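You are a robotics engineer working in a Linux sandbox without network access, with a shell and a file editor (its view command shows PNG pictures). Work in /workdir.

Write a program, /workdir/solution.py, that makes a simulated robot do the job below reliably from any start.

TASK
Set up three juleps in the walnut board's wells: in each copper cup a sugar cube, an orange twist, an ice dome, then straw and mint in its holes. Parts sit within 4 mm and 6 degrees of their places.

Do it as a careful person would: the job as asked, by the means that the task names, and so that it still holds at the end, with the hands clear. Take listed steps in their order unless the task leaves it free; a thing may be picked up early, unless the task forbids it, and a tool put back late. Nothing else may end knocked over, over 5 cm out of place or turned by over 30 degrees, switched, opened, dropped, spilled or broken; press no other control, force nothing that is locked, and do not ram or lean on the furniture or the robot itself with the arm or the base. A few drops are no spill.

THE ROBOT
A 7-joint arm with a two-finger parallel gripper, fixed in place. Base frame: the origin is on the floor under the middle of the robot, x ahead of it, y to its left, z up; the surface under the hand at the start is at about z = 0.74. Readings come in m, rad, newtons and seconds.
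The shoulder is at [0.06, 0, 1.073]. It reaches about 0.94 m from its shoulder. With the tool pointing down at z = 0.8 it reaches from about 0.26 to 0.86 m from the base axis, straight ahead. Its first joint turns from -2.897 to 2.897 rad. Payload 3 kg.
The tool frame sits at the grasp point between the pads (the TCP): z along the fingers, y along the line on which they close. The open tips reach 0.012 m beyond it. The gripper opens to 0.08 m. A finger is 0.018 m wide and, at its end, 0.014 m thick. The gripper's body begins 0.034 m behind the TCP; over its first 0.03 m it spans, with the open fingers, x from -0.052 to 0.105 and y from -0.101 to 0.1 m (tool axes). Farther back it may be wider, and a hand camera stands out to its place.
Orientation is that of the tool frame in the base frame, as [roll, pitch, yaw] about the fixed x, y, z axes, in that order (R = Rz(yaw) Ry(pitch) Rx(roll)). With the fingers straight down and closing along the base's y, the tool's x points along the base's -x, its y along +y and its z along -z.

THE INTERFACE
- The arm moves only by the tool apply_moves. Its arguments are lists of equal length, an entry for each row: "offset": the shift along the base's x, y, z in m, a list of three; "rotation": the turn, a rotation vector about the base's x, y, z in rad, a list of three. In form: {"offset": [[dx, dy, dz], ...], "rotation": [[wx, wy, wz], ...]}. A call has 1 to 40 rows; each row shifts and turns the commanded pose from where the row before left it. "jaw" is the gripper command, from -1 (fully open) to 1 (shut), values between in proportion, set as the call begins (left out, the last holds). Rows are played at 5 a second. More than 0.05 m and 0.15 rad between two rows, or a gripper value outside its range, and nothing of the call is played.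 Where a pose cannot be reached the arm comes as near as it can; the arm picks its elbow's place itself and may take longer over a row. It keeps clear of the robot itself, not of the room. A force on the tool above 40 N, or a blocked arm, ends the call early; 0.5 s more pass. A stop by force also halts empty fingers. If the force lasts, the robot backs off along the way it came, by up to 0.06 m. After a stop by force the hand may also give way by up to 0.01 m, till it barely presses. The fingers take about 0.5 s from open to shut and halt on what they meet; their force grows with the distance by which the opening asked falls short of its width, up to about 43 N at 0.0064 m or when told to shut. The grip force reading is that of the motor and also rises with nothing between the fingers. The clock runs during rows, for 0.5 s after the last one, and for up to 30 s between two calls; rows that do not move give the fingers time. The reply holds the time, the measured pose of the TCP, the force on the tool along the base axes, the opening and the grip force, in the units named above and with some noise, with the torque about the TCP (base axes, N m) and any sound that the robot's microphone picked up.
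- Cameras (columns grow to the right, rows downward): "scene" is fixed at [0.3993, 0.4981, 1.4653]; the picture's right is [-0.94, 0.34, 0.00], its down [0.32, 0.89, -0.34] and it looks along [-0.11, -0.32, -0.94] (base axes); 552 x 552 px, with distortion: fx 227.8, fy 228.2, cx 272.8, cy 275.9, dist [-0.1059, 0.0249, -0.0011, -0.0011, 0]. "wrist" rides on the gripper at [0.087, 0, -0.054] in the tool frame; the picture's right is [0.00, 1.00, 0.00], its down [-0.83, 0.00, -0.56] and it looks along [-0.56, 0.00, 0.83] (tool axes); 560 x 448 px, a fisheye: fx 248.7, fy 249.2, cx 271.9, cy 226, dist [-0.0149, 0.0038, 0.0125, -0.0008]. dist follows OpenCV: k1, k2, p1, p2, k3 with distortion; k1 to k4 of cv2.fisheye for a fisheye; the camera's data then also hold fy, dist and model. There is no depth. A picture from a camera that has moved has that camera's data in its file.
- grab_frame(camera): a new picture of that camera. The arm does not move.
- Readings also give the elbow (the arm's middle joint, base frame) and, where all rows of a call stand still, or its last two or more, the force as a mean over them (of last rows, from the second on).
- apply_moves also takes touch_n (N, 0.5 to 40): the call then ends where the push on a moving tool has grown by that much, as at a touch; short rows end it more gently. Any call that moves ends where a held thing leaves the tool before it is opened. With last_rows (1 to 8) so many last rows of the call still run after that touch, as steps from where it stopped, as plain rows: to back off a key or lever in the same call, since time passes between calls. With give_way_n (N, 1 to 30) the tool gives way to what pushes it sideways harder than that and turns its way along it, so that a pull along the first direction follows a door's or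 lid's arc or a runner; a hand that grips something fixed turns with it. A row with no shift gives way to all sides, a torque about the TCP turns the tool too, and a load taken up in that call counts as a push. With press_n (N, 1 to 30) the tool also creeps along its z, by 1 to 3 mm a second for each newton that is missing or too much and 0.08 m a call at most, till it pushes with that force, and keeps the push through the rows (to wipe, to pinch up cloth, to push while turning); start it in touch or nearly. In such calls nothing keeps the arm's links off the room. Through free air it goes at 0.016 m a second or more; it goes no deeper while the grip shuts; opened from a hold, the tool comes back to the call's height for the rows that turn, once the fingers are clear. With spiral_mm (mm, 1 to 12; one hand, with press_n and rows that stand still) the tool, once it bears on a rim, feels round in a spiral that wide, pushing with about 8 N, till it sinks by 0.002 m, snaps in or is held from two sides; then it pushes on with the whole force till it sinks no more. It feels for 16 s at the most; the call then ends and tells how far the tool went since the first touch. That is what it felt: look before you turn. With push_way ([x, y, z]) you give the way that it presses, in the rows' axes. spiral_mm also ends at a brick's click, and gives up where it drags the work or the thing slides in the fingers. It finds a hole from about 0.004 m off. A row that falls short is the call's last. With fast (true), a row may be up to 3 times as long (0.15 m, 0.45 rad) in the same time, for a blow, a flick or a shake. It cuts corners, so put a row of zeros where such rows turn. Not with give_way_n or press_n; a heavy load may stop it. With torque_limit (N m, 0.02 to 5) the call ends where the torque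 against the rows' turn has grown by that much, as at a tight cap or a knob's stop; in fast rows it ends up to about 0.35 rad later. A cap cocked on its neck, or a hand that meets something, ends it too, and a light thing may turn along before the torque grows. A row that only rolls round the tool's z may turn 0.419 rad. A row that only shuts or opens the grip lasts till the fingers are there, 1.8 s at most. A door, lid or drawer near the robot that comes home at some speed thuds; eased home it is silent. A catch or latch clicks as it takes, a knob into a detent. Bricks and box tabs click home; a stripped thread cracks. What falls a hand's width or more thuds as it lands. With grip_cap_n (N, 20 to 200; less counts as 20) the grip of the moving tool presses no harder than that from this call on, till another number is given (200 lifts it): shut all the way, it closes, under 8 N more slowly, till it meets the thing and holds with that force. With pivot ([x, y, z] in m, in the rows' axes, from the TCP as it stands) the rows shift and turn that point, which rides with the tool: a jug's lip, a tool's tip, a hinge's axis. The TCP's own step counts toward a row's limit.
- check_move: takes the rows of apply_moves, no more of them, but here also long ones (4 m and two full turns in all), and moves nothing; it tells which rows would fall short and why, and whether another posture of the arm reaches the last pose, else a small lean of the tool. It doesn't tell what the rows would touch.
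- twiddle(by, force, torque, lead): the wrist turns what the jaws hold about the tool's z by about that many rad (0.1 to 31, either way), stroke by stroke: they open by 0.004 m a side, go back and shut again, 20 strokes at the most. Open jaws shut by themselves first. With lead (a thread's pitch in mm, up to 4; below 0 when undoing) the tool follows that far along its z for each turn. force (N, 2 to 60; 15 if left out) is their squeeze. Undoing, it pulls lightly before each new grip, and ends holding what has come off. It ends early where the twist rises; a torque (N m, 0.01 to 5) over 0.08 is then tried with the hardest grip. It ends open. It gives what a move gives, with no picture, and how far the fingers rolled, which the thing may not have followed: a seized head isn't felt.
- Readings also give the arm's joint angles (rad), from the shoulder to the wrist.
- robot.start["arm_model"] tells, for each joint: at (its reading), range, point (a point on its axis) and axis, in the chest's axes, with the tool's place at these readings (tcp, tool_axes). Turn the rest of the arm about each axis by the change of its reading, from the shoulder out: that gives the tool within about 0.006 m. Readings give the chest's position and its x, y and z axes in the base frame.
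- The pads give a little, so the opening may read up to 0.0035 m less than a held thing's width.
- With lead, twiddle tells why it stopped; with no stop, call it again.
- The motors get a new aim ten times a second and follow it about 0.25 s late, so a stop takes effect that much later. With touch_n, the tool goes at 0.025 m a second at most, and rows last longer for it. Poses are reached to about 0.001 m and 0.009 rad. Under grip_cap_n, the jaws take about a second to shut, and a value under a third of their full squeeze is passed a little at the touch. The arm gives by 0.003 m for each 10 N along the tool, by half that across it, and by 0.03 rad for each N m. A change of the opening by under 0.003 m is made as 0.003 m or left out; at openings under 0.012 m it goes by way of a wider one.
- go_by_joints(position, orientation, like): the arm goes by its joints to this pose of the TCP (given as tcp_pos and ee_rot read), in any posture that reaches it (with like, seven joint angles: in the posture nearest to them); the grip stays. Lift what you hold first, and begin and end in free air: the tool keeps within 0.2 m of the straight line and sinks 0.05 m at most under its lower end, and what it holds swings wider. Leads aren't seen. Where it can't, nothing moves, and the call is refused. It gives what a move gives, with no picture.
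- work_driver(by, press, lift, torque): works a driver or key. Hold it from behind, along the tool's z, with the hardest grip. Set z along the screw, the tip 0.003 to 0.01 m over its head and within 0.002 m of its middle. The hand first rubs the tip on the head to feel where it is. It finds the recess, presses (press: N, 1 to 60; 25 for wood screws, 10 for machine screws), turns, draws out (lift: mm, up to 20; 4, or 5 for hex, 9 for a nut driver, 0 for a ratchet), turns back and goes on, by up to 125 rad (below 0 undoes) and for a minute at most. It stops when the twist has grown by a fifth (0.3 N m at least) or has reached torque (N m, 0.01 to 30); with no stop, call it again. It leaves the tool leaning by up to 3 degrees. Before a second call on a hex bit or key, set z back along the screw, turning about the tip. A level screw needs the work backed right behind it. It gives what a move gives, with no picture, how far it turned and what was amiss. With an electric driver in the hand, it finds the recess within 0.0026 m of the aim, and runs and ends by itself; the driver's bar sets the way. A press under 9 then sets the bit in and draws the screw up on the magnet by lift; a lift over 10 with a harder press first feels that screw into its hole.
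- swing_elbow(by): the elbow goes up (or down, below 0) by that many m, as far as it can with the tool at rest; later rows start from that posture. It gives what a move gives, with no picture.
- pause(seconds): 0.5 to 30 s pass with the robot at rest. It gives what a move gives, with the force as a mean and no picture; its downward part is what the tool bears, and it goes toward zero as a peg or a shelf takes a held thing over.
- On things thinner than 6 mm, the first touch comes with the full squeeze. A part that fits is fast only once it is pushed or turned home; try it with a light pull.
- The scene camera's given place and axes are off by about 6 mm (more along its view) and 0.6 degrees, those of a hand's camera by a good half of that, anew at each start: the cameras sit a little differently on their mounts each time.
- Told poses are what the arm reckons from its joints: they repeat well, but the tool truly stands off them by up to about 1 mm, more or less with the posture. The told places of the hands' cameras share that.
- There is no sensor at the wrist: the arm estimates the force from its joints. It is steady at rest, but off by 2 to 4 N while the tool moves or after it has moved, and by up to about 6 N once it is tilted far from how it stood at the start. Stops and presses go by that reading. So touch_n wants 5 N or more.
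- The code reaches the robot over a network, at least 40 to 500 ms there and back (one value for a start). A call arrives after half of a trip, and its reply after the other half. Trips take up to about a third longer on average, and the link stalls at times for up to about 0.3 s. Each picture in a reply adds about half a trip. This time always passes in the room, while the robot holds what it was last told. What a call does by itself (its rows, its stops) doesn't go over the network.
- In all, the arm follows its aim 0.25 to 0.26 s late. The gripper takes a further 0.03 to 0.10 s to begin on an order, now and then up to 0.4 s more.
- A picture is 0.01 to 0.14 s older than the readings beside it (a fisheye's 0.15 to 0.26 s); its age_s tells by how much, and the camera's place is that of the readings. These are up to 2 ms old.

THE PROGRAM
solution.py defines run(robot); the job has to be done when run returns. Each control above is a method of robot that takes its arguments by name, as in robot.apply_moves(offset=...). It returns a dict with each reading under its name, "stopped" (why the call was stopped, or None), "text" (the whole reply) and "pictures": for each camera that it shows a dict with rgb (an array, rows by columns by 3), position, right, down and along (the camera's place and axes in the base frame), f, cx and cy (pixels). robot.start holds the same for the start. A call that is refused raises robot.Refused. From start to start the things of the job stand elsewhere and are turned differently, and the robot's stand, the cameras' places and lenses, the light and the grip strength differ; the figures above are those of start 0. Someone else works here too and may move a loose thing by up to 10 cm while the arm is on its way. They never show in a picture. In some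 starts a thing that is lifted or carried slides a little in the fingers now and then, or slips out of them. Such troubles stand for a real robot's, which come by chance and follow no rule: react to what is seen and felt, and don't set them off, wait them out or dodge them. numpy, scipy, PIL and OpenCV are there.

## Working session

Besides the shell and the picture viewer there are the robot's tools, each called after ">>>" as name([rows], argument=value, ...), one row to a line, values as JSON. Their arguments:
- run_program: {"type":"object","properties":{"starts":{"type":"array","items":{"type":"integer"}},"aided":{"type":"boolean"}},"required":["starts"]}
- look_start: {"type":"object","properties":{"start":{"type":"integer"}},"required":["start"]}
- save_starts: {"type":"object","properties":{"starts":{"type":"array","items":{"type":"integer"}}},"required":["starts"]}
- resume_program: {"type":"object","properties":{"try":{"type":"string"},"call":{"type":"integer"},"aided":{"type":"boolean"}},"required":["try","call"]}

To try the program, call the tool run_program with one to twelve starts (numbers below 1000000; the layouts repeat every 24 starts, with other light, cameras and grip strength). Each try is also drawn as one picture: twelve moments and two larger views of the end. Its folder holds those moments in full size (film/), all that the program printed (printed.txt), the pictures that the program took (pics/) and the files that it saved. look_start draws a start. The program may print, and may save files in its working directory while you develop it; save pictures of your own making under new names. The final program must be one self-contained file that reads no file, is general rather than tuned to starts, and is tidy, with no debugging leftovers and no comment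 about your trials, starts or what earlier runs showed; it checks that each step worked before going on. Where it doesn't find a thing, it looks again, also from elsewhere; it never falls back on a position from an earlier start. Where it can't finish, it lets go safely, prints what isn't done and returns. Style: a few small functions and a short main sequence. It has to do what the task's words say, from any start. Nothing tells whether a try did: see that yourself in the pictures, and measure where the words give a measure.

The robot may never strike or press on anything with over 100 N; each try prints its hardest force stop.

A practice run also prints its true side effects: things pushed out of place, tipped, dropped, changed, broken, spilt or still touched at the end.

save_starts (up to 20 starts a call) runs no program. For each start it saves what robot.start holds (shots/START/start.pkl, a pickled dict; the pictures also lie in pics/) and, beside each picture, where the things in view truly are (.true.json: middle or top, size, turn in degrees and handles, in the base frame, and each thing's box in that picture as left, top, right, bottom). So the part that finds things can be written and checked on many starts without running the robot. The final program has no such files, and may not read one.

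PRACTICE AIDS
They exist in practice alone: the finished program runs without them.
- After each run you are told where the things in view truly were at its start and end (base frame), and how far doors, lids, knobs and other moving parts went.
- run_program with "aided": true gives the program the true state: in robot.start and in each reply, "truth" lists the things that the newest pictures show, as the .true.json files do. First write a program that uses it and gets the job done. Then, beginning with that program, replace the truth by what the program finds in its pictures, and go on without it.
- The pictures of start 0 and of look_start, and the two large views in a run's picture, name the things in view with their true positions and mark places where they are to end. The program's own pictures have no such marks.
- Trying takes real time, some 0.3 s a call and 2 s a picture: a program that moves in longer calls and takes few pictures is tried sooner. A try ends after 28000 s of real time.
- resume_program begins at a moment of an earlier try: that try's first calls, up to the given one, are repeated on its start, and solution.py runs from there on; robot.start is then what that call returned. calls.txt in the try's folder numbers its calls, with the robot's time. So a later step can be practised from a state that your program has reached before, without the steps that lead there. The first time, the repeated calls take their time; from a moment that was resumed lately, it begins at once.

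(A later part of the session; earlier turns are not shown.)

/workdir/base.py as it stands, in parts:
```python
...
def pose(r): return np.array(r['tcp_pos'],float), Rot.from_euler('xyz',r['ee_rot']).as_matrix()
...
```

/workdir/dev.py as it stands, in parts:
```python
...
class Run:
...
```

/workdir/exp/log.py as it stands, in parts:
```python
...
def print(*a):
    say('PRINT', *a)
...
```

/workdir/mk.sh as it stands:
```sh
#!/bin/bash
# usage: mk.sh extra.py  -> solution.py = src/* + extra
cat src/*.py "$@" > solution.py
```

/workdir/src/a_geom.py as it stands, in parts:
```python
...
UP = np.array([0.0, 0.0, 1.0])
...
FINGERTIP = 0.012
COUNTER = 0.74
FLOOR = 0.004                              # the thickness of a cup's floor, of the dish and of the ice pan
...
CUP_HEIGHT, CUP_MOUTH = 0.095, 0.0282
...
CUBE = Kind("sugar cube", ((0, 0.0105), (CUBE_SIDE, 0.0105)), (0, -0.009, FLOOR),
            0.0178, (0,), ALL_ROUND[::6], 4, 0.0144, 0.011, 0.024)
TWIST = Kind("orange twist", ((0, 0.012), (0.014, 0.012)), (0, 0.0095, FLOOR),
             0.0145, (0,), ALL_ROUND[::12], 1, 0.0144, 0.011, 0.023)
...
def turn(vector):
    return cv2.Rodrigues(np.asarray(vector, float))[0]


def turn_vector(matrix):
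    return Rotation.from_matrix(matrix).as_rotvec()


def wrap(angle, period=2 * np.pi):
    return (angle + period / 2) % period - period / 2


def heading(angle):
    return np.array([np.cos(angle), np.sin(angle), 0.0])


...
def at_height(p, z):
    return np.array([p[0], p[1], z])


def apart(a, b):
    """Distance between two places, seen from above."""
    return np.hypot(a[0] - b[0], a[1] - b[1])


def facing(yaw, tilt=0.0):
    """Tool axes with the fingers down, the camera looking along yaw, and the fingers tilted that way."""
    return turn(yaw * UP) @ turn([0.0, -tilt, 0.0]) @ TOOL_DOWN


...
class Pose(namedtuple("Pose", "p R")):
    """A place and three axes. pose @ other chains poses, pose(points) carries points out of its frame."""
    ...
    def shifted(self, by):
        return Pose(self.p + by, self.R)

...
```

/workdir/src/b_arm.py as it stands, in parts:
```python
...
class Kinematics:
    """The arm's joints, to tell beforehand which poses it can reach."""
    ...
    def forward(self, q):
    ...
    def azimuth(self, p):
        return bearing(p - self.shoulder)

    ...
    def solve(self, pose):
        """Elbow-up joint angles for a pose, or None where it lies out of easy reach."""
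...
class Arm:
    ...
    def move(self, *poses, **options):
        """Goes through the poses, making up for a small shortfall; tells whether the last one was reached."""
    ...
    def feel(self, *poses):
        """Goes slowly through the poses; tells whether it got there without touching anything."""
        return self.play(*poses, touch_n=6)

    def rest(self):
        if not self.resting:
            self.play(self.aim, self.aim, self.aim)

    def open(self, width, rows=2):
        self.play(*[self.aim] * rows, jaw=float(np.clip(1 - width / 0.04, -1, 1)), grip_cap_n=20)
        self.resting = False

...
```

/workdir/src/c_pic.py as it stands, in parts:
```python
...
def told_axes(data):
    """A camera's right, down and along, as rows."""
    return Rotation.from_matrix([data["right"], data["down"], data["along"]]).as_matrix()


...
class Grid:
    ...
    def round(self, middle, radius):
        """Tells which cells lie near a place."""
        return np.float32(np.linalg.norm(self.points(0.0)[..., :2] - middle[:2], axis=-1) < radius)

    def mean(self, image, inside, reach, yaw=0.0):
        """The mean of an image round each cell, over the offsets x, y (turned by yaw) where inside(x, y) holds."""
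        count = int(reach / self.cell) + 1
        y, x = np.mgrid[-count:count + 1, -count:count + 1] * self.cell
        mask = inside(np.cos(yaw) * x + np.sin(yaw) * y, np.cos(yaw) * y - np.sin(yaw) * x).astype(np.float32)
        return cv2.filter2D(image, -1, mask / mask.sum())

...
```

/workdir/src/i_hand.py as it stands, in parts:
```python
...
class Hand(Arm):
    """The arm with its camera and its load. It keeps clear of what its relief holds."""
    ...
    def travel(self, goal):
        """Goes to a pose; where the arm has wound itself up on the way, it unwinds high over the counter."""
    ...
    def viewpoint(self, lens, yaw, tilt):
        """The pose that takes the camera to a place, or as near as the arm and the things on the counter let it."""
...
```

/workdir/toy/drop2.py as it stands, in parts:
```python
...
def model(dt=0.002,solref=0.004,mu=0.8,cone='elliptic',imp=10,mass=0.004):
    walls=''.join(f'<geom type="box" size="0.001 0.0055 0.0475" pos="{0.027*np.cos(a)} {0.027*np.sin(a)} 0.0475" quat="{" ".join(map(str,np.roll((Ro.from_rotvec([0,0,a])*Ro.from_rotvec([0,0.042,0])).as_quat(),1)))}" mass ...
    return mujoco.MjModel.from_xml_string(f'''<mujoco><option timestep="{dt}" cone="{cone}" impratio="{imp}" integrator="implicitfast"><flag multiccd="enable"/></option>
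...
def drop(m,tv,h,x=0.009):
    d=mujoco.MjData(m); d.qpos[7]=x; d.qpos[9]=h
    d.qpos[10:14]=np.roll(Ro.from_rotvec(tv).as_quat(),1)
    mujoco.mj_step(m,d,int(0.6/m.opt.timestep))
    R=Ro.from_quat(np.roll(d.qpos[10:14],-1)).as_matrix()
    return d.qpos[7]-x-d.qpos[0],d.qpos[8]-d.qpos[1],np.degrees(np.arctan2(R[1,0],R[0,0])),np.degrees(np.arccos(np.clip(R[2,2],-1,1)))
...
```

```bash
cd /workdir && cat > toy/drop4.py <<'E'
from drop2 import *
rng=np.random.default_rng(0)
for kw in (dict(mu=0.8),dict(mu=1.0,imp=1,cone='pyramidal'),dict(mu=0.6,solref=0.005)):
    m=model(**kw); print(kw)
    for a in (45,135):
      for tilt in (60,80,100):
            o=np.array([drop(m,np.array([np.cos(np.radians(a)),np.sin(np.radians(a)),0])*tilt*1e-3+rng.normal(0,0.006,3)*[1,1,0],h) for h in 0.1+np.arange(40)*0.000065])*[1e3,1e3,1,1]
            print(a,tilt,o.mean(0).round(1),o.std(0).round(1),np.abs(o).max(0).round(1))
E
cd toy && python3 drop4.py; cd ..; cat > exp/d2.py <<'E'

np.set_printoptions(linewidth=200,suppress=True,precision=1)
def run(robot):
    a=Hand(robot); T=robot.start['truth']; rng=np.random.default_rng(int(1e4*robot.start['tcp_pos'][0])); out=open('log.txt','w')
    of=lambda n:[t for t in T if n in t['name']]
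    ok=lambda c:a.joints.solve(Pose(at_height(c['centre'],0.97),facing(a.joints.azimuth(np.array(c['centre']))))) is not None
    cups=[c for c in of('julep cup') if ok(c)]
    def up(p,R): return Pose(at_height(p,0.97),R)
    for kind,name,off in ((CUBE,'cube',-0.009),(TWIST,'twist',0.0095)):
        for t,cup in zip(of(name),cups):
            c=np.array(t['centre']); yaw=np.radians(t['yaw'])+np.pi/2; az=a.joints.azimuth(c); yaw=az+wrap(yaw-az-0.5,np.pi)+0.5
            G=Pose(at_height(c,COUNTER+FLOOR+kind.grip),facing(yaw))
            a.open(kind.opening); a.move(up(a.aim.p,a.aim.R),up(*G),G.shifted(0.02*UP))
            if not a.feel(G): print('touch',file=out); a.move(up(*a.aim)); continue
            a.open(kind.pinch); a.move(a.aim); w=a.width
            cc=np.array(cup['centre']); y2=a.joints.azimuth(cc)+0.3
            spot=cc+off*heading(y2); d=np.pi/4+np.pi/2*rng.integers(4); tilt=0.08*(kind is CUBE)
            R=turn(tilt*heading(y2+d))@facing(y2); mid=kind.grip-0.0075
            E=Pose(at_height(spot,COUNTER+CUP_HEIGHT+FINGERTIP+0.002+0.025*tilt-mid)-mid*R[:,2],R)
            a.move(up(*a.aim),up(*E),E.shifted(0.02*UP)); a.feel(E); a.rest(); at=a.pose(mid*UP); tv=turn_vector(a.pose.R@facing(y2).T)@turn(y2*UP)
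            a.open(kind.width+0.005); a.move(a.aim.shifted(0.1*UP))
            a.travel(a.viewpoint(at_height(cc,0.98),y2,-0.3))
            U=[q for q in robot.grab_frame(camera='wrist')['truth'] if q['name']==t['name'] and apart(q['centre'],cc)<0.03]
            if not U: print(name,'unseen',file=out,flush=True); continue
            u=U[0]
            print(name,'w %.1f'%(w*1e3),'tv',tv*1e3,'off',(np.array(u['centre'])-at_height(at,0.7515))@turn(y2*UP)*1e3,'yaw',round(np.degrees(wrap(np.radians(u['yaw']-t['yaw'])-(y2-yaw)))),'tilt',u['tilt'],file=out,flush=True)
E
./mk.sh exp/d2.py
```

```text
{'mu': 0.8}
45 60 [-0.7  0.8 -0.5  0. ] [0.4 0.5 2.2 0. ] [1.9 2.5 7.2 0. ]
45 80 [-0.9  0.8  0.1  0. ] [0.2 0.2 1.2 0. ] [1.7 1.5 3.9 0. ]
45 100 [-1.   1.   0.1  0. ] [0.2 0.3 0.9 0. ] [1.6 1.7 2.5 0. ]
135 60 [-0.7 -0.7  0.2  0. ] [0.3 0.4 1.4 0. ] [1.6 2.2 5.  0. ]
135 80 [-0.9 -0.9  0.   0. ] [0.2 0.3 1.  0. ] [1.5 1.7 3.6 0. ]
135 100 [-1.1 -1.  -0.1  0. ] [0.3 0.2 0.9 0. ] [1.9 1.6 2.9 0. ]
{'mu': 1.0, 'imp': 1, 'cone': 'pyramidal'}
45 60 [-0.7  0.8 -0.5  0. ] [0.8 0.9 2.3 0. ] [2.9 3.1 6.6 0. ]
45 80 [-0.8  0.7  0.2  0. ] [0.6 0.4 1.8 0. ] [2.3 2.1 5.3 0. ]
45 100 [-0.9  0.9 -0.1  0. ] [0.4 0.3 1.4 0. ] [2.2 1.8 2.7 0. ]
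135 60 [-0.9 -0.9 -0.1  0. ] [0.9 0.9 2.1 0. ] [3.2 3.3 6.1 0. ]
135 80 [-0.8 -0.8  0.2  0. ] [0.4 0.4 1.5 0. ] [1.7 2.3 4.7 0. ]
135 100 [-1.1 -1.1  0.5  0. ] [0.5 0.5 1.5 0. ] [2.7 2.5 3.4 0. ]
{'mu': 0.6, 'solref': 0.005}
45 60 [-0.1  0.1 -0.1  0. ] [0.8 0.5 1.  0. ] [3.8 2.1 6.  0. ]
45 80 [-0.7  0.7  0.   0. ] [0.3 0.4 0.7 0. ] [1.5 1.5 1.7 0. ]
45 100 [-1.2  1.1  0.1  0. ] [0.3 0.4 1.1 0. ] [2.  2.  1.9 0. ]
135 60 [-0.1 -0.1 -0.1  0. ] [0.5 0.7 1.2 0. ] [1.9 3.2 5.4 0. ]
135 80 [-0.6 -0.6  0.1  0. ] [0.3 0.4 0.7 0. ] [1.3 1.5 1.8 0. ]
135 100 [-1.2 -1.1  0.1  0. ] [0.3 0.4 1.  0. ] [1.7 1.7 2.  0. ]
```

>>> run_program(starts=[1,2,5,8,11,17,24,3], aided=true)

```text
start 1: the program ran to its end; ended at 35 s after 16 calls; force stops 0; side effects: none; picture: runs/042_start1/film.png
truly, at the start (base frame, m): walnut serving board middle [0.346, 0.516, 0.751], turned -45.0 degrees; copper julep cup middle [0.128, 0.607, 0.787], turned -133.0 degrees; white sugar cube middle [0.483, 0.354, 0.751], turned -38.0 degrees; orange twist middle [0.52, 0.326, 0.751], turned -44.0 degrees; crushed ice dome middle [0.327, 0.692, 0.784], turned -46.0 degrees; black paper straw middle [0.593, 0.544, 0.808], turned -45.0 degrees; mint stalk middle [0.361, 0.283, 0.749], turned -71.0 degrees; copper julep cup middle [0.327, 0.833, 0.787], turned -37.0 degrees; white sugar cube middle [0.512, 0.391, 0.751], turned -31.0 degrees; orange twist middle [0.548, 0.363, 0.751], turned -38.0 degrees; crushed ice dome middle [0.389, 0.629, 0.784], turned -46.0 degrees; black paper straw middle [0.629, 0.508, 0.808], turned -45.0 degrees; mint stalk middle [0.27, 0.414, 0.749], turned -160.0 degrees; copper julep cup middle [0.433, 0.734, 0.787], turned 125.0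 degrees; white sugar cube middle [0.541, 0.428, 0.751], turned -24.0 degrees; orange twist middle [0.577, 0.4, 0.751], turned -32.0 degrees
truly, at the end (base frame, m): walnut serving board middle [0.346, 0.516, 0.751], turned -45.0 degrees; copper julep cup middle [0.128, 0.607, 0.787], turned -133.0 degrees; white sugar cube middle [0.136, 0.603, 0.751], turned -6.0 degrees; orange twist middle [0.52, 0.325, 0.751], turned -44.0 degrees; crushed ice dome middle [0.327, 0.692, 0.784], turned -46.0 degrees; black paper straw middle [0.593, 0.544, 0.808], turned -45.0 degrees; mint stalk middle [0.361, 0.283, 0.749], turned -71.0 degrees; copper julep cup middle [0.327, 0.833, 0.787], turned -37.0 degrees; white sugar cube middle [0.512, 0.391, 0.751], turned -31.0 degrees; orange twist middle [0.548, 0.363, 0.751], turned -38.0 degrees; crushed ice dome middle [0.389, 0.629, 0.784], turned -46.0 degrees; black paper straw middle [0.629, 0.508, 0.808], turned -45.0 degrees; mint stalk middle [0.27, 0.414, 0.749], turned -160.0 degrees; copper julep cup middle [0.433, 0.734, 0.787], turned 125.0 degrees; white sugar cube middle [0.541, 0.428, 0.751], turned -24.0 degrees; orange twist middle [0.577, 0.4, 0.751], turned -32.0 degrees

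start 2: the program ran to its end; ended at 56 s after 32 calls; force stops 0; side effects: none; picture: runs/042_start2/film.png
truly, at the start (base frame, m): walnut serving board middle [0.28, 0.477, 0.751], turned 135.0 degrees; copper julep cup middle [0.101, 0.602, 0.787], turned -74.0 degrees; white sugar cube middle [0.484, 0.402, 0.751], turned -51.0 degrees; orange twist middle [0.513, 0.366, 0.751], turned -57.0 degrees; crushed ice dome middle [0.344, 0.659, 0.784], turned -31.0 degrees; black paper straw middle [0.629, 0.576, 0.808], turned -53.0 degrees; mint stalk middle [0.58, 0.642, 0.749], turned 135.0 degrees; copper julep cup middle [0.281, 0.756, 0.787], turned -69.0 degrees; white sugar cube middle [0.52, 0.432, 0.751], turned -44.0 degrees; orange twist middle [0.549, 0.396, 0.751], turned -51.0 degrees; crushed ice dome middle [0.42, 0.614, 0.784], turned -31.0 degrees; black paper straw middle [0.659, 0.536, 0.808], turned -53.0 degrees; mint stalk middle [0.533, 0.279, 0.753], turned 124.0 degrees; copper julep cup middle [0.433, 0.812, 0.787], turned 49.0 degrees; white sugar cube middle [0.557, 0.461, 0.751], turned -37.0 degrees; orange twist middle [0.586, 0.425, 0.751], turned -45.0 degrees
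truly, at the end (base frame, m): walnut serving board middle [0.28, 0.477, 0.751], turned 135.0 degrees; copper julep cup middle [0.101, 0.602, 0.787], turned -74.0 degrees; white sugar cube middle [0.102, 0.61, 0.751], turned 67.0 degrees; orange twist middle [0.513, 0.367, 0.751], turned -57.0 degrees; crushed ice dome middle [0.344, 0.659, 0.784], turned -31.0 degrees; black paper straw middle [0.629, 0.576, 0.808], turned -53.0 degrees; mint stalk middle [0.58, 0.642, 0.749], turned 135.0 degrees; copper julep cup middle [0.281, 0.756, 0.787], turned -69.0 degrees; orange twist middle [0.549, 0.396, 0.751], turned -51.0 degrees; crushed ice dome middle [0.42, 0.614, 0.784], turned -31.0 degrees; black paper straw middle [0.659, 0.536, 0.808], turned -53.0 degrees; mint stalk middle [0.533, 0.279, 0.753], turned 124.0 degrees; copper julep cup middle [0.433, 0.812, 0.787], turned 49.0 degrees; white sugar cube middle [0.557, 0.461, 0.751], turned -37.0 degrees; orange twist middle [0.586, 0.425, 0.751], turned -45.0 degrees; crushed ice dome middle [0.496, 0.569, 0.784], turned -31.0 degrees

start 5: the program ran to its end; ended at 88 s after 48 calls; force stops 0; side effects: none; picture: runs/042_start5/film.png
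truly, at the start (base frame, m): walnut serving board middle [0.562, 0.126, 0.751], turned -89.0 degrees; copper julep cup middle [0.521, 0.361, 0.787], turned -82.0 degrees; white sugar cube middle [0.55, -0.085, 0.751], turned -87.0 degrees; orange twist middle [0.552, -0.131, 0.751], turned -93.0 degrees; crushed ice dome middle [0.68, 0.223, 0.784], turned -90.0 degrees; black paper straw middle [0.757, -0.059, 0.808], turned -85.0 degrees; mint stalk middle [0.389, 0.132, 0.749], turned -152.0 degrees; copper julep cup middle [0.606, 0.34, 0.787], turned -85.0 degrees; white sugar cube middle [0.597, -0.082, 0.751], turned -80.0 degrees; orange twist middle [0.599, -0.128, 0.751], turned -87.0 degrees; crushed ice dome middle [0.68, 0.135, 0.784], turned -90.0 degrees; black paper straw middle [0.762, -0.109, 0.808], turned -85.0 degrees; mint stalk middle [0.754, 0.01, 0.754], turned 42.0 degrees; copper julep cup middle [0.745, 0.345, 0.787], turned -84.0 degrees; white sugar cube middle [0.643, -0.08, 0.751], turned -73.0 degrees; orange twist middle [0.646, -0.126, 0.751], turned -81.0 degrees
truly, at the end (base frame, m): walnut serving board middle [0.562, 0.126, 0.751], turned -89.0 degrees; copper julep cup middle [0.521, 0.361, 0.787], turned -82.0 degrees; orange twist middle [0.552, -0.131, 0.751], turned -93.0 degrees; crushed ice dome middle [0.68, 0.223, 0.784], turned -90.0 degrees; black paper straw middle [0.757, -0.059, 0.808], turned -85.0 degrees; mint stalk middle [0.389, 0.132, 0.749], turned -152.0 degrees; copper julep cup middle [0.606, 0.34, 0.787], turned -85.0 degrees; orange twist middle [0.6, -0.128, 0.751], turned -87.0 degrees; crushed ice dome middle [0.68, 0.135, 0.784], turned -90.0 degrees; black paper straw middle [0.762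, -0.109, 0.808], turned -85.0 degrees; mint stalk middle [0.754, 0.01, 0.754], turned 42.0 degrees; copper julep cup middle [0.745, 0.345, 0.787], turned -84.0 degrees; orange twist middle [0.646, -0.127, 0.751], turned -81.0 degrees; crushed ice dome middle [0.68, 0.047, 0.784], turned -90.0 degrees; black paper straw middle [0.767, -0.159, 0.808], turned -85.0 degrees; mint stalk middle [0.783, 0.162, 0.749], turned 32.0 degrees

start 8: the program ran to its end; ended at 108 s after 48 calls; force stops 0; side effects: none; picture: runs/042_start8/film.png
truly, at the start (base frame, m): walnut serving board middle [0.427, 0.016, 0.751], turned 169.0 degrees; copper julep cup middle [0.416, 0.204, 0.787], turned 150.0 degrees; white sugar cube middle [0.568, -0.122, 0.751], turned -92.0 degrees; orange twist middle [0.566, -0.168, 0.751], turned -98.0 degrees; crushed ice dome middle [0.669, 0.18, 0.784], turned -87.0 degrees; black paper straw middle [0.769, -0.107, 0.808], turned -80.0 degrees; mint stalk middle [0.431, -0.156, 0.749], turned -161.0 degrees; copper julep cup middle [0.524, 0.185, 0.787], turned -70.0 degrees; white sugar cube middle [0.615, -0.123, 0.751], turned -85.0 degrees; orange twist middle [0.613, -0.169, 0.751], turned -92.0 degrees; crushed ice dome middle [0.673, 0.093, 0.784], turned -87.0 degrees; black paper straw middle [0.778, -0.156, 0.808], turned -80.0 degrees; mint stalk middle [0.767, 0.191, 0.749], turned 113.0 degrees; copper julep cup middle [0.742, 0.339, 0.787], turned 39.0 degrees; white sugar cube middle [0.662, -0.124, 0.751], turned -78.0 degrees; orange twist middle [0.66, -0.17, 0.751], turned -86.0 degrees
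truly, at the end (base frame, m): walnut serving board middle [0.427, 0.016, 0.751], turned 169.0 degrees; copper julep cup middle [0.416, 0.204, 0.787], turned 150.0 degrees; orange twist middle [0.565, -0.173, 0.751], turned -98.0 degrees; crushed ice dome middle [0.669, 0.18, 0.784], turned -87.0 degrees; black paper straw middle [0.769, -0.107, 0.808], turned -80.0 degrees; mint stalk middle [0.431, -0.156, 0.749], turned -161.0 degrees; copper julep cup middle [0.524, 0.185, 0.787], turned -70.0 degrees; orange twist middle [0.614, -0.169, 0.751], turned -92.0 degrees; crushed ice dome middle [0.673, 0.093, 0.784], turned -87.0 degrees; black paper straw middle [0.778, -0.156, 0.808], turned -80.0 degrees; mint stalk middle [0.767, 0.191, 0.749], turned 113.0 degrees; copper julep cup middle [0.742, 0.339, 0.787], turned 39.0 degrees; orange twist middle [0.661, -0.171, 0.751], turned -86.0 degrees; crushed ice dome middle [0.677, 0.005, 0.784], turned -87.0 degrees; black paper straw middle [0.787, -0.205, 0.808], turned -80.0 degrees; mint stalk middle [0.768, -0.038, 0.749], turned -143.0 degrees

start 11: the program ran to its end; ended at 80 s after 48 calls; force stops 0; side effects: none; picture: runs/042_start11/film.png
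truly, at the start (base frame, m): walnut serving board middle [0.391, 0.549, 0.751], turned -44.0 degrees; copper julep cup middle [0.152, 0.554, 0.787], turned -23.0 degrees; white sugar cube middle [0.503, 0.392, 0.751], turned -44.0 degrees; orange twist middle [0.536, 0.36, 0.751], turned -50.0 degrees; crushed ice dome middle [0.394, 0.709, 0.784], turned -45.0 degrees; black paper straw middle [0.653, 0.576, 0.808], turned -44.0 degrees; mint stalk middle [0.597, 0.617, 0.754], turned 86.0 degrees; copper julep cup middle [0.261, 0.509, 0.787], turned 10.0 degrees; white sugar cube middle [0.536, 0.426, 0.751], turned -37.0 degrees; orange twist middle [0.569, 0.393, 0.751], turned -44.0 degrees; crushed ice dome middle [0.456, 0.647, 0.784], turned -45.0 degrees; black paper straw middle [0.69, 0.541, 0.808], turned -44.0 degrees; mint stalk middle [0.655, 0.44, 0.753], turned -135.0 degrees; copper julep cup middle [0.22, 0.706, 0.787], turned 44.0 degrees; white sugar cube middle [0.569, 0.459, 0.751], turned -30.0 degrees; orange twist middle [0.602, 0.427, 0.751], turned -38.0 degrees
truly, at the end (base frame, m): walnut serving board middle [0.391, 0.549, 0.751], turned -44.0 degrees; copper julep cup middle [0.152, 0.554, 0.787], turned -23.0 degrees; orange twist middle [0.536, 0.36, 0.751], turned -51.0 degrees; crushed ice dome middle [0.394, 0.709, 0.784], turned -45.0 degrees; black paper straw middle [0.653, 0.576, 0.808], turned -44.0 degrees; mint stalk middle [0.597, 0.617, 0.754], turned 86.0 degrees; copper julep cup middle [0.261, 0.509, 0.787], turned 10.0 degrees; orange twist middle [0.569, 0.393, 0.751], turned -44.0 degrees; crushed ice dome middle [0.456, 0.647, 0.784], turned -45.0 degrees; black paper straw middle [0.69, 0.541, 0.808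], turned -44.0 degrees; mint stalk middle [0.655, 0.44, 0.753], turned -135.0 degrees; copper julep cup middle [0.22, 0.706, 0.787], turned 44.0 degrees; white sugar cube middle [0.223, 0.71, 0.751], turned 1.0 degrees; orange twist middle [0.602, 0.427, 0.751], turned -38.0 degrees; crushed ice dome middle [0.518, 0.585, 0.784], turned -45.0 degrees; black paper straw middle [0.726, 0.506, 0.808], turned -44.0 degrees

start 17: the program ran to its end; ended at 86 s after 49 calls; force stops 0; side effects: none; picture: runs/042_start17/film.png
truly, at the start (base frame, m): walnut serving board middle [0.56, 0.12, 0.751], turned -90.0 degrees; copper julep cup middle [0.612, 0.33, 0.787], turned -146.0 degrees; white sugar cube middle [0.484, -0.078, 0.751], turned -96.0 degrees; orange twist middle [0.479, -0.124, 0.751], turned -102.0 degrees; crushed ice dome middle [0.68, 0.223, 0.784], turned -90.0 degrees; black paper straw middle [0.776, -0.057, 0.808], turned -85.0 degrees; mint stalk middle [0.436, 0.128, 0.749], turned -136.0 degrees; copper julep cup middle [0.779, 0.131, 0.787], turned -84.0 degrees; white sugar cube middle [0.53, -0.084, 0.751], turned -89.0 degrees; orange twist middle [0.525, -0.129, 0.751], turned -96.0 degrees; crushed ice dome middle [0.68, 0.135, 0.784], turned -90.0 degrees; black paper straw middle [0.78, -0.107, 0.808], turned -85.0 degrees; mint stalk middle [0.788, 0.234, 0.749], turned 28.0 degrees; copper julep cup middle [0.717, 0.347, 0.787], turned 100.0 degrees; white sugar cube middle [0.577, -0.089, 0.751], turned -82.0 degrees; orange twist middle [0.572, -0.135, 0.751], turned -90.0 degrees
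truly, at the end (base frame, m): walnut serving board middle [0.56, 0.12, 0.751], turned -90.0 degrees; copper julep cup middle [0.611, 0.33, 0.787], turned -146.0 degrees; orange twist middle [0.479, -0.125, 0.751], turned -103.0 degrees; crushed ice dome middle [0.68, 0.223, 0.784], turned -90.0 degrees; black paper straw middle [0.776, -0.057, 0.808], turned -85.0 degrees; mint stalk middle [0.436, 0.128, 0.749], turned -136.0 degrees; copper julep cup middle [0.779, 0.131, 0.787], turned -84.0 degrees; orange twist middle [0.526, -0.129, 0.751], turned -97.0 degrees; crushed ice dome middle [0.68, 0.135, 0.784], turned -90.0 degrees; black paper straw middle [0.78, -0.107, 0.808], turned -85.0 degrees; mint stalk middle [0.788, 0.234, 0.749], turned 28.0 degrees; copper julep cup middle [0.717, 0.347, 0.787], turned 100.0 degrees; orange twist middle [0.572, -0.135, 0.751], turned -90.0 degrees; crushed ice dome middle [0.68, 0.047, 0.784], turned -90.0 degrees; black paper straw middle [0.785, -0.156, 0.808], turned -85.0 degrees; mint stalk middle [0.659, -0.162, 0.749], turned 77.0 degrees

start 24: the program ran to its end; ended at 96 s after 49 calls; force stops 0; side effects: none; picture: runs/042_start24/film.png
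truly, at the start (base frame, m): walnut serving board middle [0.359, 0.505, 0.751], turned -45.0 degrees; copper julep cup middle [0.257, 0.393, 0.787], turned 1.0 degrees; white sugar cube middle [0.515, 0.318, 0.751], turned -47.0 degrees; orange twist middle [0.546, 0.284, 0.751], turned -53.0 degrees; crushed ice dome middle [0.389, 0.632, 0.784], turned -44.0 degrees; black paper straw middle [0.626, 0.495, 0.808], turned -40.0 degrees; mint stalk middle [0.386, 0.177, 0.749], turned 53.0 degrees; copper julep cup middle [0.07, 0.505, 0.787], turned -133.0 degrees; white sugar cube middle [0.549, 0.35, 0.751], turned -40.0 degrees; orange twist middle [0.581, 0.316, 0.751], turned -47.0 degrees; crushed ice dome middle [0.452, 0.571, 0.784], turned -44.0 degrees; black paper straw middle [0.664, 0.463, 0.808], turned -40.0 degrees; mint stalk middle [0.751, 0.5, 0.749], turned -64.0 degrees; copper julep cup middle [0.338, 0.747, 0.787], turned -44.0 degrees; white sugar cube middle [0.584, 0.382, 0.751], turned -33.0 degrees; orange twist middle [0.615, 0.348, 0.751], turned -41.0 degrees
truly, at the end (base frame, m): walnut serving board middle [0.359, 0.505, 0.751], turned -45.0 degrees; copper julep cup middle [0.257, 0.393, 0.787], turned 1.0 degrees; white sugar cube middle [0.258, 0.385, 0.751], turned -88.0 degrees; orange twist middle [0.546, 0.284, 0.751], turned -53.0 degrees; crushed ice dome middle [0.389, 0.632, 0.784], turned -44.0 degrees; black paper straw middle [0.626, 0.495, 0.808], turned -40.0 degrees; mint stalk middle [0.386, 0.177, 0.749], turned 53.0 degrees; copper julep cup middle [0.07, 0.505, 0.787], turned -133.0 degrees; orange twist middle [0.581, 0.317, 0.751], turned -47.0 degrees; crushed ice dome middle [0.452, 0.571, 0.784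], turned -44.0 degrees; black paper straw middle [0.664, 0.463, 0.808], turned -40.0 degrees; mint stalk middle [0.751, 0.5, 0.749], turned -64.0 degrees; copper julep cup middle [0.338, 0.747, 0.787], turned -44.0 degrees; white sugar cube middle [0.339, 0.757, 0.751], turned 62.0 degrees; orange twist middle [0.616, 0.349, 0.751], turned -41.0 degrees; crushed ice dome middle [0.515, 0.51, 0.784], turned -44.0 degrees

start 3: the program ran to its end; ended at 55 s after 32 calls; force stops 0; side effects: none; picture: runs/042_start3/film.png
truly, at the start (base frame, m): walnut serving board middle [0.522, 0.43, 0.751], turned -46.0 degrees; copper julep cup middle [0.37, 0.58, 0.787], turned 157.0 degrees; white sugar cube middle [0.646, 0.272, 0.751], turned -49.0 degrees; orange twist middle [0.677, 0.237, 0.751], turned -55.0 degrees; crushed ice dome middle [0.53, 0.579, 0.784], turned -43.0 degrees; black paper straw middle [0.812, 0.428, 0.808], turned -51.0 degrees; mint stalk middle [0.684, 0.58, 0.749], turned -104.0 degrees; copper julep cup middle [0.382, 0.378, 0.787], turned -136.0 degrees; white sugar cube middle [0.682, 0.303, 0.751], turned -42.0 degrees; orange twist middle [0.712, 0.268, 0.751], turned -49.0 degrees; crushed ice dome middle [0.594, 0.519, 0.784], turned -43.0 degrees; black paper straw middle [0.844, 0.389, 0.808], turned -51.0 degrees; mint stalk middle [0.487, 0.282, 0.749], turned 0.0 degrees; copper julep cup middle [0.474, 0.717, 0.787], turned -16.0 degrees; white sugar cube middle [0.717, 0.334, 0.751], turned -35.0 degrees; orange twist middle [0.748, 0.299, 0.751], turned -43.0 degrees
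truly, at the end (base frame, m): walnut serving board middle [0.522, 0.43, 0.751], turned -46.0 degrees; copper julep cup middle [0.37, 0.58, 0.787], turned 157.0 degrees; white sugar cube middle [0.373, 0.573, 0.751], turned -68.0 degrees; orange twist middle [0.677, 0.237, 0.751], turned -55.0 degrees; crushed ice dome middle [0.53, 0.579, 0.784], turned -43.0 degrees; black paper straw middle [0.812, 0.428, 0.808], turned -51.0 degrees; mint stalk middle [0.684, 0.58, 0.749], turned -104.0 degrees; copper julep cup middle [0.382, 0.378, 0.787], turned -136.0 degrees; orange twist middle [0.712, 0.268, 0.751], turned -49.0 degrees; crushed ice dome middle [0.594, 0.519, 0.784], turned -43.0 degrees; black paper straw middle [0.844, 0.389, 0.808], turned -51.0 degrees; mint stalk middle [0.487, 0.282, 0.749], turned 0.0 degrees; copper julep cup middle [0.474, 0.717, 0.787], turned -16.0 degrees; white sugar cube middle [0.717, 0.334, 0.751], turned -35.0 degrees; orange twist middle [0.748, 0.299, 0.751], turned -43.0 degrees; crushed ice dome middle [0.658, 0.459, 0.784], turned -43.0 degrees
```

```bash
cd /workdir && for d in runs/042_*; do echo -n "${d#runs/042_} touch:$(grep -c touch $d/log.txt) "; grep -v touch $d/log.txt | sed -e 's/  */ /g'; done
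```

```text
start1 touch:1 cube w 14.4 tv [-57.5 -57. -0.4] off [ 4. -7.2 -0.5] yaw -17 tilt 0
start11 touch:3 cube w 14.6 tv [57.6 59. -1.7] off [ 3.3 8. -0.5] yaw -134 tilt 90
cube unseen
cube unseen
start17 touch:3 cube w 14.4 tv [59.5 58. -0.2] off [ 8. 1. -0.5] yaw -48 tilt 180
cube w 14.4 tv [-53.6 57. 0.7] off [ 8.5 11.3 -0.5] yaw 101 tilt 90
cube w 14.4 tv [-58.5 56.1 -2.9] off [18.1 -7.8 -0.5] yaw 83 tilt 90
start2 touch:2 cube w 14.4 tv [ 59.5 -58.1 -1.3] off [17. -2.9 -0.5] yaw 54 tilt 90
cube w 14.4 tv [-55.5 54. -0.2] off [ 6.2 2. -0.5] yaw 19 tilt 90
start24 touch:3 cube w 14.5 tv [-57.6 -56. -1.2] off [ 1.2 -2.4 -0.5] yaw -79 tilt 90
cube w 14.5 tv [ 57.5 -58.1 -0.7] off [11.3 9.1 -0.5] yaw -3 tilt 0
cube w 14.5 tv [-57.5 56.1 -1.3] off [20.2 -1.5 -0.5] yaw 65 tilt 90
start3 touch:2 cube w 14.7 tv [-52.5 54.1 -2.9] off [ 2.2 -4.6 -0.5] yaw -57 tilt 90
cube w 14.7 tv [-57.5 56.1 -1. ] off [ 0.7 -5.7 -0.5] yaw 34 tilt 180
start5 touch:3 cube w 14.3 tv [ 54.5 -56.1 -1.2] off [12.5 -7.2 -0.5] yaw -144 tilt 90
cube w 14.5 tv [-54.6 -55.9 -3.9] off [15.4 0.9 -0.5] yaw 52 tilt 90
cube w 14.5 tv [-57.5 -56.1 1.4] off [ 6.3 3.1 -0.5] yaw 112 tilt 90
start8 touch:3 cube w 14.4 tv [-55.5 -52.1 1.7] off [ 6.1 -10.3 -0.5] yaw -57 tilt 180
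cube w 14.4 tv [-53.6 56. 2.6] off [10.2 -2.5 -0.5] yaw 47 tilt 90
cube w 14.4 tv [-53.5 56. -0.3] off [ 0.7 0.7 -0.5] yaw 75 tilt 180
```

```bash
cd /workdir && for r in 011 012 013 015 016 017 018 020 021 022 023 024 025 026 033 035; do for d in runs/${r}_*; do echo "== $d $(wc -l < $d/printed.txt)"; grep -i "tilt\|drop\|cube" $d/printed.txt | sed -e 's/  */ /g' | cut -c1-150 | head -7; done; done 2>/dev/null | head -120
```

```text
== runs/011_start3 217
at cube t 40.8 [0.646 0.2714 0.763 ] F [0.2 2.7 3.4] w 0.0315 0.0 None 
 T white sugar cube [0.521, 0.429, 0.919] -136.0 0 [0.911, 0.926]
 T white sugar cube [0.682, 0.303, 0.751] -42.0 0 [0.744, 0.759]
 T white sugar cube [0.717, 0.334, 0.751] -35.0 0 [0.744, 0.759]
 T white sugar cube [0.52, 0.43, 0.827] -136.0 0 [0.819, 0.834]
 T white sugar cube [0.682, 0.303, 0.751] -42.0 0 [0.744, 0.759]
 T white sugar cube [0.717, 0.334, 0.751] -35.0 0 [0.744, 0.759]
== runs/012_start6 10
== runs/013_start3 51
 cup left 0.0 far 0.0 yaw -90 tilt 0 [0.752, 0.847]
 cup left -0.3 far -0.1 yaw -157 tilt 0 [0.752, 0.847]
 cube left 0.6 far -7.8 yaw 0 tilt 0 [0.842, 0.857]
 cube left -2.2 far -4.9 yaw 0 tilt 0 [0.756, 0.771]
 cube left -2.2 far -4.9 yaw 0 tilt 0 [0.756, 0.771]
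 cube left 0.9 far -10.0 yaw 0 tilt 0 [0.842, 0.857]
 cube left -1.0 far 3.4 yaw 113 tilt 180 [0.756, 0.771]
== runs/015_start18 9
== runs/016_start18 41
== runs/017_start18 11
== runs/018_start18 32
== runs/020_start16 
== runs/021_start17 35
 dome left -1.0 far 0.0 yaw 0 tilt 0 [0.902, 0.981]
 dome left 0.0 far 0.0 yaw 0 tilt 0 [0.801, 0.881]
 dome left 0.0 far 0.0 yaw 0 tilt 0 [0.797, 0.876]
 cup left 0.0 far 0.0 yaw -56 tilt 0 [0.752, 0.847]
 dome left -1.0 far 0.0 yaw 0 tilt 0 [0.905, 0.984]
 dome left -1.0 far 0.0 yaw 0 tilt 0 [0.804, 0.884]
 dome left -1.0 far 0.0 yaw 0 tilt 0 [0.797, 0.876]
== runs/022_start17 22
{'name': 'mint stalk', 'centre': [0.436, 0.128, 0.749], 'size': [0.033, 0.031, 0.124], 'yaw': -136.0, 'tilt': 83, 'foot_top_z': [0.726, 0.772]}
{'name': 'mint stalk', 'centre': [0.788, 0.234, 0.749], 'size': [0.033, 0.031, 0.124], 'yaw': 28.0, 'tilt': 83, 'foot_top_z': [0.726, 0.772]}
== runs/023_start17 15
== runs/024_start17 33
== runs/025_start17 2
truth [{'name': 'mint stalk', 'centre': [0.563, 0.222, 0.881], 'size': [0.033, 0.031, 0.124], 'yaw': 119.0, 'tilt': 8, 'foot_top_z': [0.816, 0.945]}]
== runs/026_start17 36
truth [{'name': 'mint stalk', 'centre': [0.563, 0.222, 0.881], 'size': [0.033, 0.031, 0.124], 'yaw': 119.0, 'tilt': 8, 'foot_top_z': [0.816, 0.945]}]
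truth [{'name': 'mint stalk', 'centre': [0.56, 0.216, 0.881], 'size': [0.033, 0.031, 0.124], 'yaw': 119.0, 'tilt': 2, 'foot_top_z': [0.818, 0.944]}]
== runs/033_start11 8
sugar pick [1.7 1.8] [1.7 1.8] tries 1 1 err [0.4 0.2] [ 0.6 -0.1] delta [ 1. -0.6] => off [-0.1 -0.2 0.5] yaw 0 tilt 0
sugar pick [-1.8 -1.6] [-1.8 -1.5] tries 80 14 err [ 0.4 -0.5] [-1.7 -2.4] delta [ 1.1 -0.3] => off [ 29.9 114.2 0.5] yaw -7 tilt 0
sugar pick [-2.8 0.9] [-3. 0.8] tries 12 3 err [0.1 0.3] [0.4 0.3] delta [ 1.2 -0.2] => off [ 1.5 -0.3 0.5] yaw 0 tilt 0
orange pick [-8.7 -0.4] [-1.9 -3.3] tries 36 5 err [ 0.4 -0.3] [ 0.2 -0.3] delta [ 1. -0.6] => off [-160.4 -393.7 1. ] yaw 0 tilt 0
orange pick [ -8.2 -10.5] [ -2.2 -14.9] tries 9 7 err [0.2 0.4] [0.1 0.3] delta [ 1.1 -0.5] => off [ -74.9 -298.7 1.6] yaw -6 tilt 0
orange pick [-7.5 -6. ] [ 2. -10.7] tries 2 1 err [-0.2 -0.6] [-0.1 -0.6] delta [ 1.1 -0.4] => off [ 86.1 -460.1 -0.4] yaw -12 tilt 0
== runs/033_start17 8
sugar pick [-4.8 -1.4] [-4.8 -1.5] tries 59 20 err [-0.2 -0.3] [-0.1 -0.3] delta [-0.3 -0.2] => off [1.6 0.3 0.5] yaw 0 tilt 0
sugar pick [-0.1 2.8] [-0.1 2.8] tries 30 10 err [0.1 0. ] [-0.1 -0.1] delta [ 0.1 -0.2] => off [ 1.2 -0.1 0.5] yaw 0 tilt 0
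sugar pick [-2.8 2.4] [-2.8 2.4] tries 9 2 err [-0.1 -0.5] [-0.2 -0.5] delta [ 0.1 -0.1] => off [-9.4 -7.7 0.5] yaw -77 tilt 180
orange pick [ 8.4 -1. ] [ 10.2 -11.9] tries 3 1 err [ 0. -0.] [0.3 0.1] delta [ 0.1 -0.2] => off [ -48.2 -462.9 1.1] yaw 12 tilt 0
orange pick [-2.8 0.1] [-2.9 0.1] tries 80 4 err [ 1.9 -1.7] [-3. -3.2] delta [ 0.1 -0.2] => off [ 78.7 -1. -187.5] yaw 0 tilt 0
orange pick [-5.8 -8.7] [ -4.8 -11.8] tries 70 8 err [ 0.3 -0.4] [ 0.1 -0.8] delta [ 0.1 -0.2] => off [ -3.2 -203.9 -1.5] yaw -93 tilt 115
== runs/033_start8 8
sugar pick [-1.7 -1.5] [-1.9 -1.4] tries 80 18 err [-0.6 -0.4] [-2.4 -2.9] delta [ 1.3 -0.4] => off [-5.1 -4.3 0.5] yaw -4 tilt 0
sugar pick [-2.1 -2.6] [-2.3 -2.5] tries 80 12 err [-0.9 1.6] [ 0.8 -4.5] delta [ 1.3 -0.1] => off [-14.1 0.3 0.5] yaw 0 tilt 0
sugar pick [-7.2 -1.5] [ 1.3 -2.5] tries 47 8 err [-0.4 0.1] [-0.4 0.1] delta [ 1.3 -0. ] => off [ 0. -0.1 0.5] yaw 0 tilt 0
orange pick [10.2 -7.9] [ 6.6 -13.2] tries 73 26 err [ 0. -0.5] [ 0. -0.6] delta [ 1.2 -0.4] => off [-192.1 -344.9 3. ] yaw 2 tilt 0
orange pick [15. -9.1] [ 12.6 -10.8] tries 43 10 err [-0.3 -0.1] [-0.1 0.1] delta [ 1.3 -0.4] => off [ -46.9 -347.7 1. ] yaw -4 tilt 0
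orange pick [12.7 -4.5] [12.2 -5.5] tries 26 4 err [-0.4 0.1] [-0.4 0. ] delta [ 1.3 -0.3] => off [ 123.7 -505.7 -0.2] yaw 0 tilt 0
== runs/035_start17 61
 seen foot [ 3.5 -2.7] mouth [-1.9 2.9] tilt 8.0 q 1.00
 seen foot [-0.8 0.9] mouth [-2.9 1. ] tilt 2.1 q 1.00
 seen foot [-3. -1.9] mouth [2.2 3.3] tilt 7.5 q 1.00
 seen foot [-0.9 2. ] mouth [-0.9 -1. ] tilt 3.0 q 1.00
 seen foot [-0.4 -3.1] mouth [2.8 2.1] tilt 6.3 q 1.00
 seen foot [-4.2 -1.1] mouth [-4.6 4.6] tilt 5.8 q 1.00
 seen foot [ 0.7 -2.5] mouth [1.4 3. ] tilt 5.7 q 1.00
```

```bash
cd /workdir && grep -i "cube" runs/013_start3/printed.txt | sed -e 's/  */ /g' | cut -c1-100 | tail -8; grep -i "cube" runs/011_start3/printed.txt | sed -e 's/  */ /g' | awk 'NR%3==0' | cut -c1-100 | tail -12; for r in runs/034_start48 runs/036_* runs/037_* runs/038_* runs/039_* runs/040_*; do [ -f $r/log.txt ] && awk -v r=${r#runs/} '/FIT/{k=$4" "$5} k=="sugar cube" && / level /&&!/held/{l=$0} k=="sugar cube" && /held/{h=$0} /inspect sugar cube/{sub(/.*level /,"",l); sub(/.*level /,"",h); s=$0; sub(/.*true-est/,"",s); sub(/\|.*/,"",s); print r, "L",l,"H",h,"=>",s}' $r/log.txt; done | sed -e 's/  */ /g'
```

```text
 cube left 0.6 far -7.8 yaw 0 tilt 0 [0.842, 0.857]
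 cube left -2.2 far -4.9 yaw 0 tilt 0 [0.756, 0.771]
 cube left -2.2 far -4.9 yaw 0 tilt 0 [0.756, 0.771]
 cube left 0.9 far -10.0 yaw 0 tilt 0 [0.842, 0.857]
 cube left -1.0 far 3.4 yaw 113 tilt 180 [0.756, 0.771]
 cube left -1.0 far 3.4 yaw 113 tilt 180 [0.756, 0.771]
 cube left -2.3 far -7.7 yaw 5 tilt 0 [0.756, 0.771]
 cube left -1.0 far 3.4 yaw 113 tilt 180 [0.756, 0.771]
 T white sugar cube [0.682, 0.303, 0.751] -42.0 0 [0.744, 0.759]
 T white sugar cube [0.682, 0.303, 0.751] -42.0 0 [0.744, 0.759]
 T white sugar cube [0.682, 0.303, 0.751] -42.0 0 [0.744, 0.759]
 T white sugar cube [0.728, 0.205, 0.755] 144.0 164 [0.746, 0.765]
 T white sugar cube [0.728, 0.205, 0.755] 144.0 164 [0.746, 0.765]
 T white sugar cube [0.728, 0.205, 0.755] 144.0 164 [0.746, 0.765]
039_start72 L [-0.9 -1.4 0. ] [0.2 0.4 0. ] H [-1.4 0.9] => [-1.3 7.3 0.6] yaw 5 tilt 0 
039_start72 L [-0.8 -1.5 0. ] [-0.3 0.2 0. ] H [-1.5 0.8] => [2.6 1.7 1.2] yaw 1 tilt 0 
039_start73 L [0.5 1.7 0. ] [-0.7 0.3 0. ] H [2.4 0.2] => [-0.6 0.2 -0. ] yaw 0 tilt 0 
039_start73 L [-0.2 2.4 0. ] [-0.2 -0.1 0. ] H [2.4 0.2] => [0.2 0.5 0.6] yaw 0 tilt 0 
039_start73 L [0.5 1.7 0. ] [ 0.4 -0.2 0. ] H [ 1.7 -0.5] => [-0.8 0. 0.3] yaw 0 tilt 0 
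039_start74 L [-0.8 -1.3 -0. ] [-0.3 -0.3 -0. ] H [-1.3 0.8] => [ 0.9 12.3 -0.1] yaw -42 tilt 0 
039_start74 L [-0.6 -1.2 0. ] [-0.2 0.5 -0. ] H [-1.2 0.6] => [ 0.1 -0.6 0. ] yaw 0 tilt 0 
039_start78 L [1.5 3. 0. ] [0.1 0.3 0. ] H [ 3. -1.5] => [-0.3 0.3 -0.8] yaw 0 tilt 0 
039_start78 L [1.2 1.6 0. ] [-0.1 0.7 0. ] H [ 1.6 -1.2] => [ -0.2 -18.7 -0.2] yaw -20 tilt 0 
039_start78 L [1.6 1.2 0. ] [0.1 0. 0. ] H [ 1.2 -1.6] => [-1. -3.3 -0.4] yaw 20 tilt 0 
039_start79 L [ 0.5 -0.4 0. ] [0.5 0.6 0. ] H [-0.4 -0.5] => [ 0.3 -0.8 0.5] yaw -2 tilt 0 
039_start79 L [-0.2 0.4 -0. ] [ 0.2 -0.1 0. ] H [0.4 0.2] => [ 0.1 -0.2 -0.4] yaw -1 tilt 0 
039_start81 L [0.2 1.6 0. ] [0.2 0.8 0. ] H [ 1.6 -0.2] => [ 0.4 0.7 -0.5] yaw -0 tilt 0 
```

```bash
cd /workdir && cat > t33.py <<'E'
from dev import *
np.set_printoptions(precision=1)
for s in (72,73,74,78,79,81,82):
    r=Run(f'039_start{s}'); K=Kinematics(r.L['start']); C=r.L['calls']
    F=r.F; S=[(f['R'],told_axes(f['cam'])) for f in F]; Q=[]
    for f in F:
        i=f['call']-1
        while C[i]['joint angles'] is None: i-=1
        Q.append(np.array(C[i]['joint angles']))
    n=len(F)
    mean=Rotation.from_matrix([c@t for t,c in S]).mean().as_matrix()
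    g=np.array([turn_vector(t@mean.T@c) for t,c in S])
    A1=np.vstack([np.c_[t,np.eye(3)] for t,_ in S]); x1=np.linalg.lstsq(A1,g.ravel(),rcond=0.01)[0]
    A2=np.vstack([np.c_[t,K.forward(q)[3][:6].T] for (t,_),q in zip(S,Q)]); x2=np.linalg.lstsq(A2,g.ravel(),rcond=0.003)[0]
    k=60*3; x3=np.linalg.lstsq(A2[:k],g.ravel()[:k],rcond=0.003)[0]
    print(s,n,'const: m',x1[:3]*1e3,'bias',x1[3:]*1e3,'res',(A1@x1-g.ravel()).reshape(-1,3).std(0)*1e3,'| joints: m',x2[:3]*1e3,'dq',x2[3:]*1e3,'res',(A2@x2-g.ravel()).reshape(-1,3).std(0)*1e3,'m60',x3[:2]*1e3)
print(F[0]['cam'], C[5])
E
python3 t33.py
```

```text
72 526 const: m [-0.5 -0.1 -0.3] bias [-1.6  0.7 -0.3] res [0.6 0.6 0.6] | joints: m [-0.4 -0.2 -0.2] dq [-0.3  0.3 -0.2  0.5 -0.4  0.9] res [0.7 0.7 0.6] m60 [-0.5 -0.3]
73 322 const: m [0.4 0.1 0.9] bias [1.9 0.  0.9] res [0.6 0.6 0.6] | joints: m [0.4 0.  0.9] dq [ 0.4 -1.1  0.8 -0.3  0.3 -0.3] res [0.6 0.8 0.7] m60 [0.3 0.1]
74 248 const: m [-0.1 -0.1 -0.6] bias [-0.5  0.7 -0.7] res [0.6 0.6 0.6] | joints: m [-0.1 -0.1 -0.6] dq [-0.5  0.1  0.1  0.3  0.1  0.6] res [0.6 0.6 0.6] m60 [-0.2 -0.2]
78 338 const: m [ 0.5 -0.1  0.4] bias [ 1.6 -1.2  0.3] res [0.6 0.6 0.6] | joints: m [0.6 0.2 0.2] dq [ 0.6  0.2  0.6 -0.9  1.1 -0.9] res [0.8 0.7 0.7] m60 [0.8 0.1]
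79 692 const: m [-0.2 -0.1  1.1] bias [-0.3  0.5  1.2] res [0.6 0.6 0.6] | joints: m [-0.2 -0.1  1.2] dq [ 1.3 -0.  -0.2  0.2 -0.1  0.3] res [0.6 0.6 0.6] m60 [-0.2 -0.3]
81 515 const: m [0.1 0.2 0.1] bias [ 0.5 -0.2  0.1] res [0.6 0.6 0.6] | joints: m [ 0.1  0.2 -0.1] dq [-0.1 -0.2 -0.1 -0.2  0.1 -0.2] res [0.6 0.6 0.6] m60 [0.3 0.2]
82 314 const: m [-0.4  0.   1.9] bias [-0.1 -0.2  2. ] res [0.6 0.6 0.6] | joints: m [-0.5  0.1  2.3] dq [ 2.4 -0.3 -0.1  0.3 -0.1 -0.1] res [0.5 0.6 0.6] m60 [-0.5  0.2]
{'position': array([ 0.5, -0. ,  1.1]), 'right': array([ 0.1,  1. , -0. ]), 'down': array([ 0.9, -0.1,  0.4]), 'along': array([ 0.4, -0. , -0.9]), 'f': 248.7, 'cx': 271.9, 'cy': 226.0, 'fy': 249.2, 'dist': array([-0.,  0.,  0., -0.]), 'model': 'fisheye', 'age_s': 0.209} {'time_s': 8.8, 'tcp_pos': None, 'ee_rot': None, 'contact_force': None, 'grip_width': None, 'finger_force': None, 'stopped': None, 'joint angles': None, 'sound': None, 'name': 'grab_frame', 'tag': 'survey/frame'}
```

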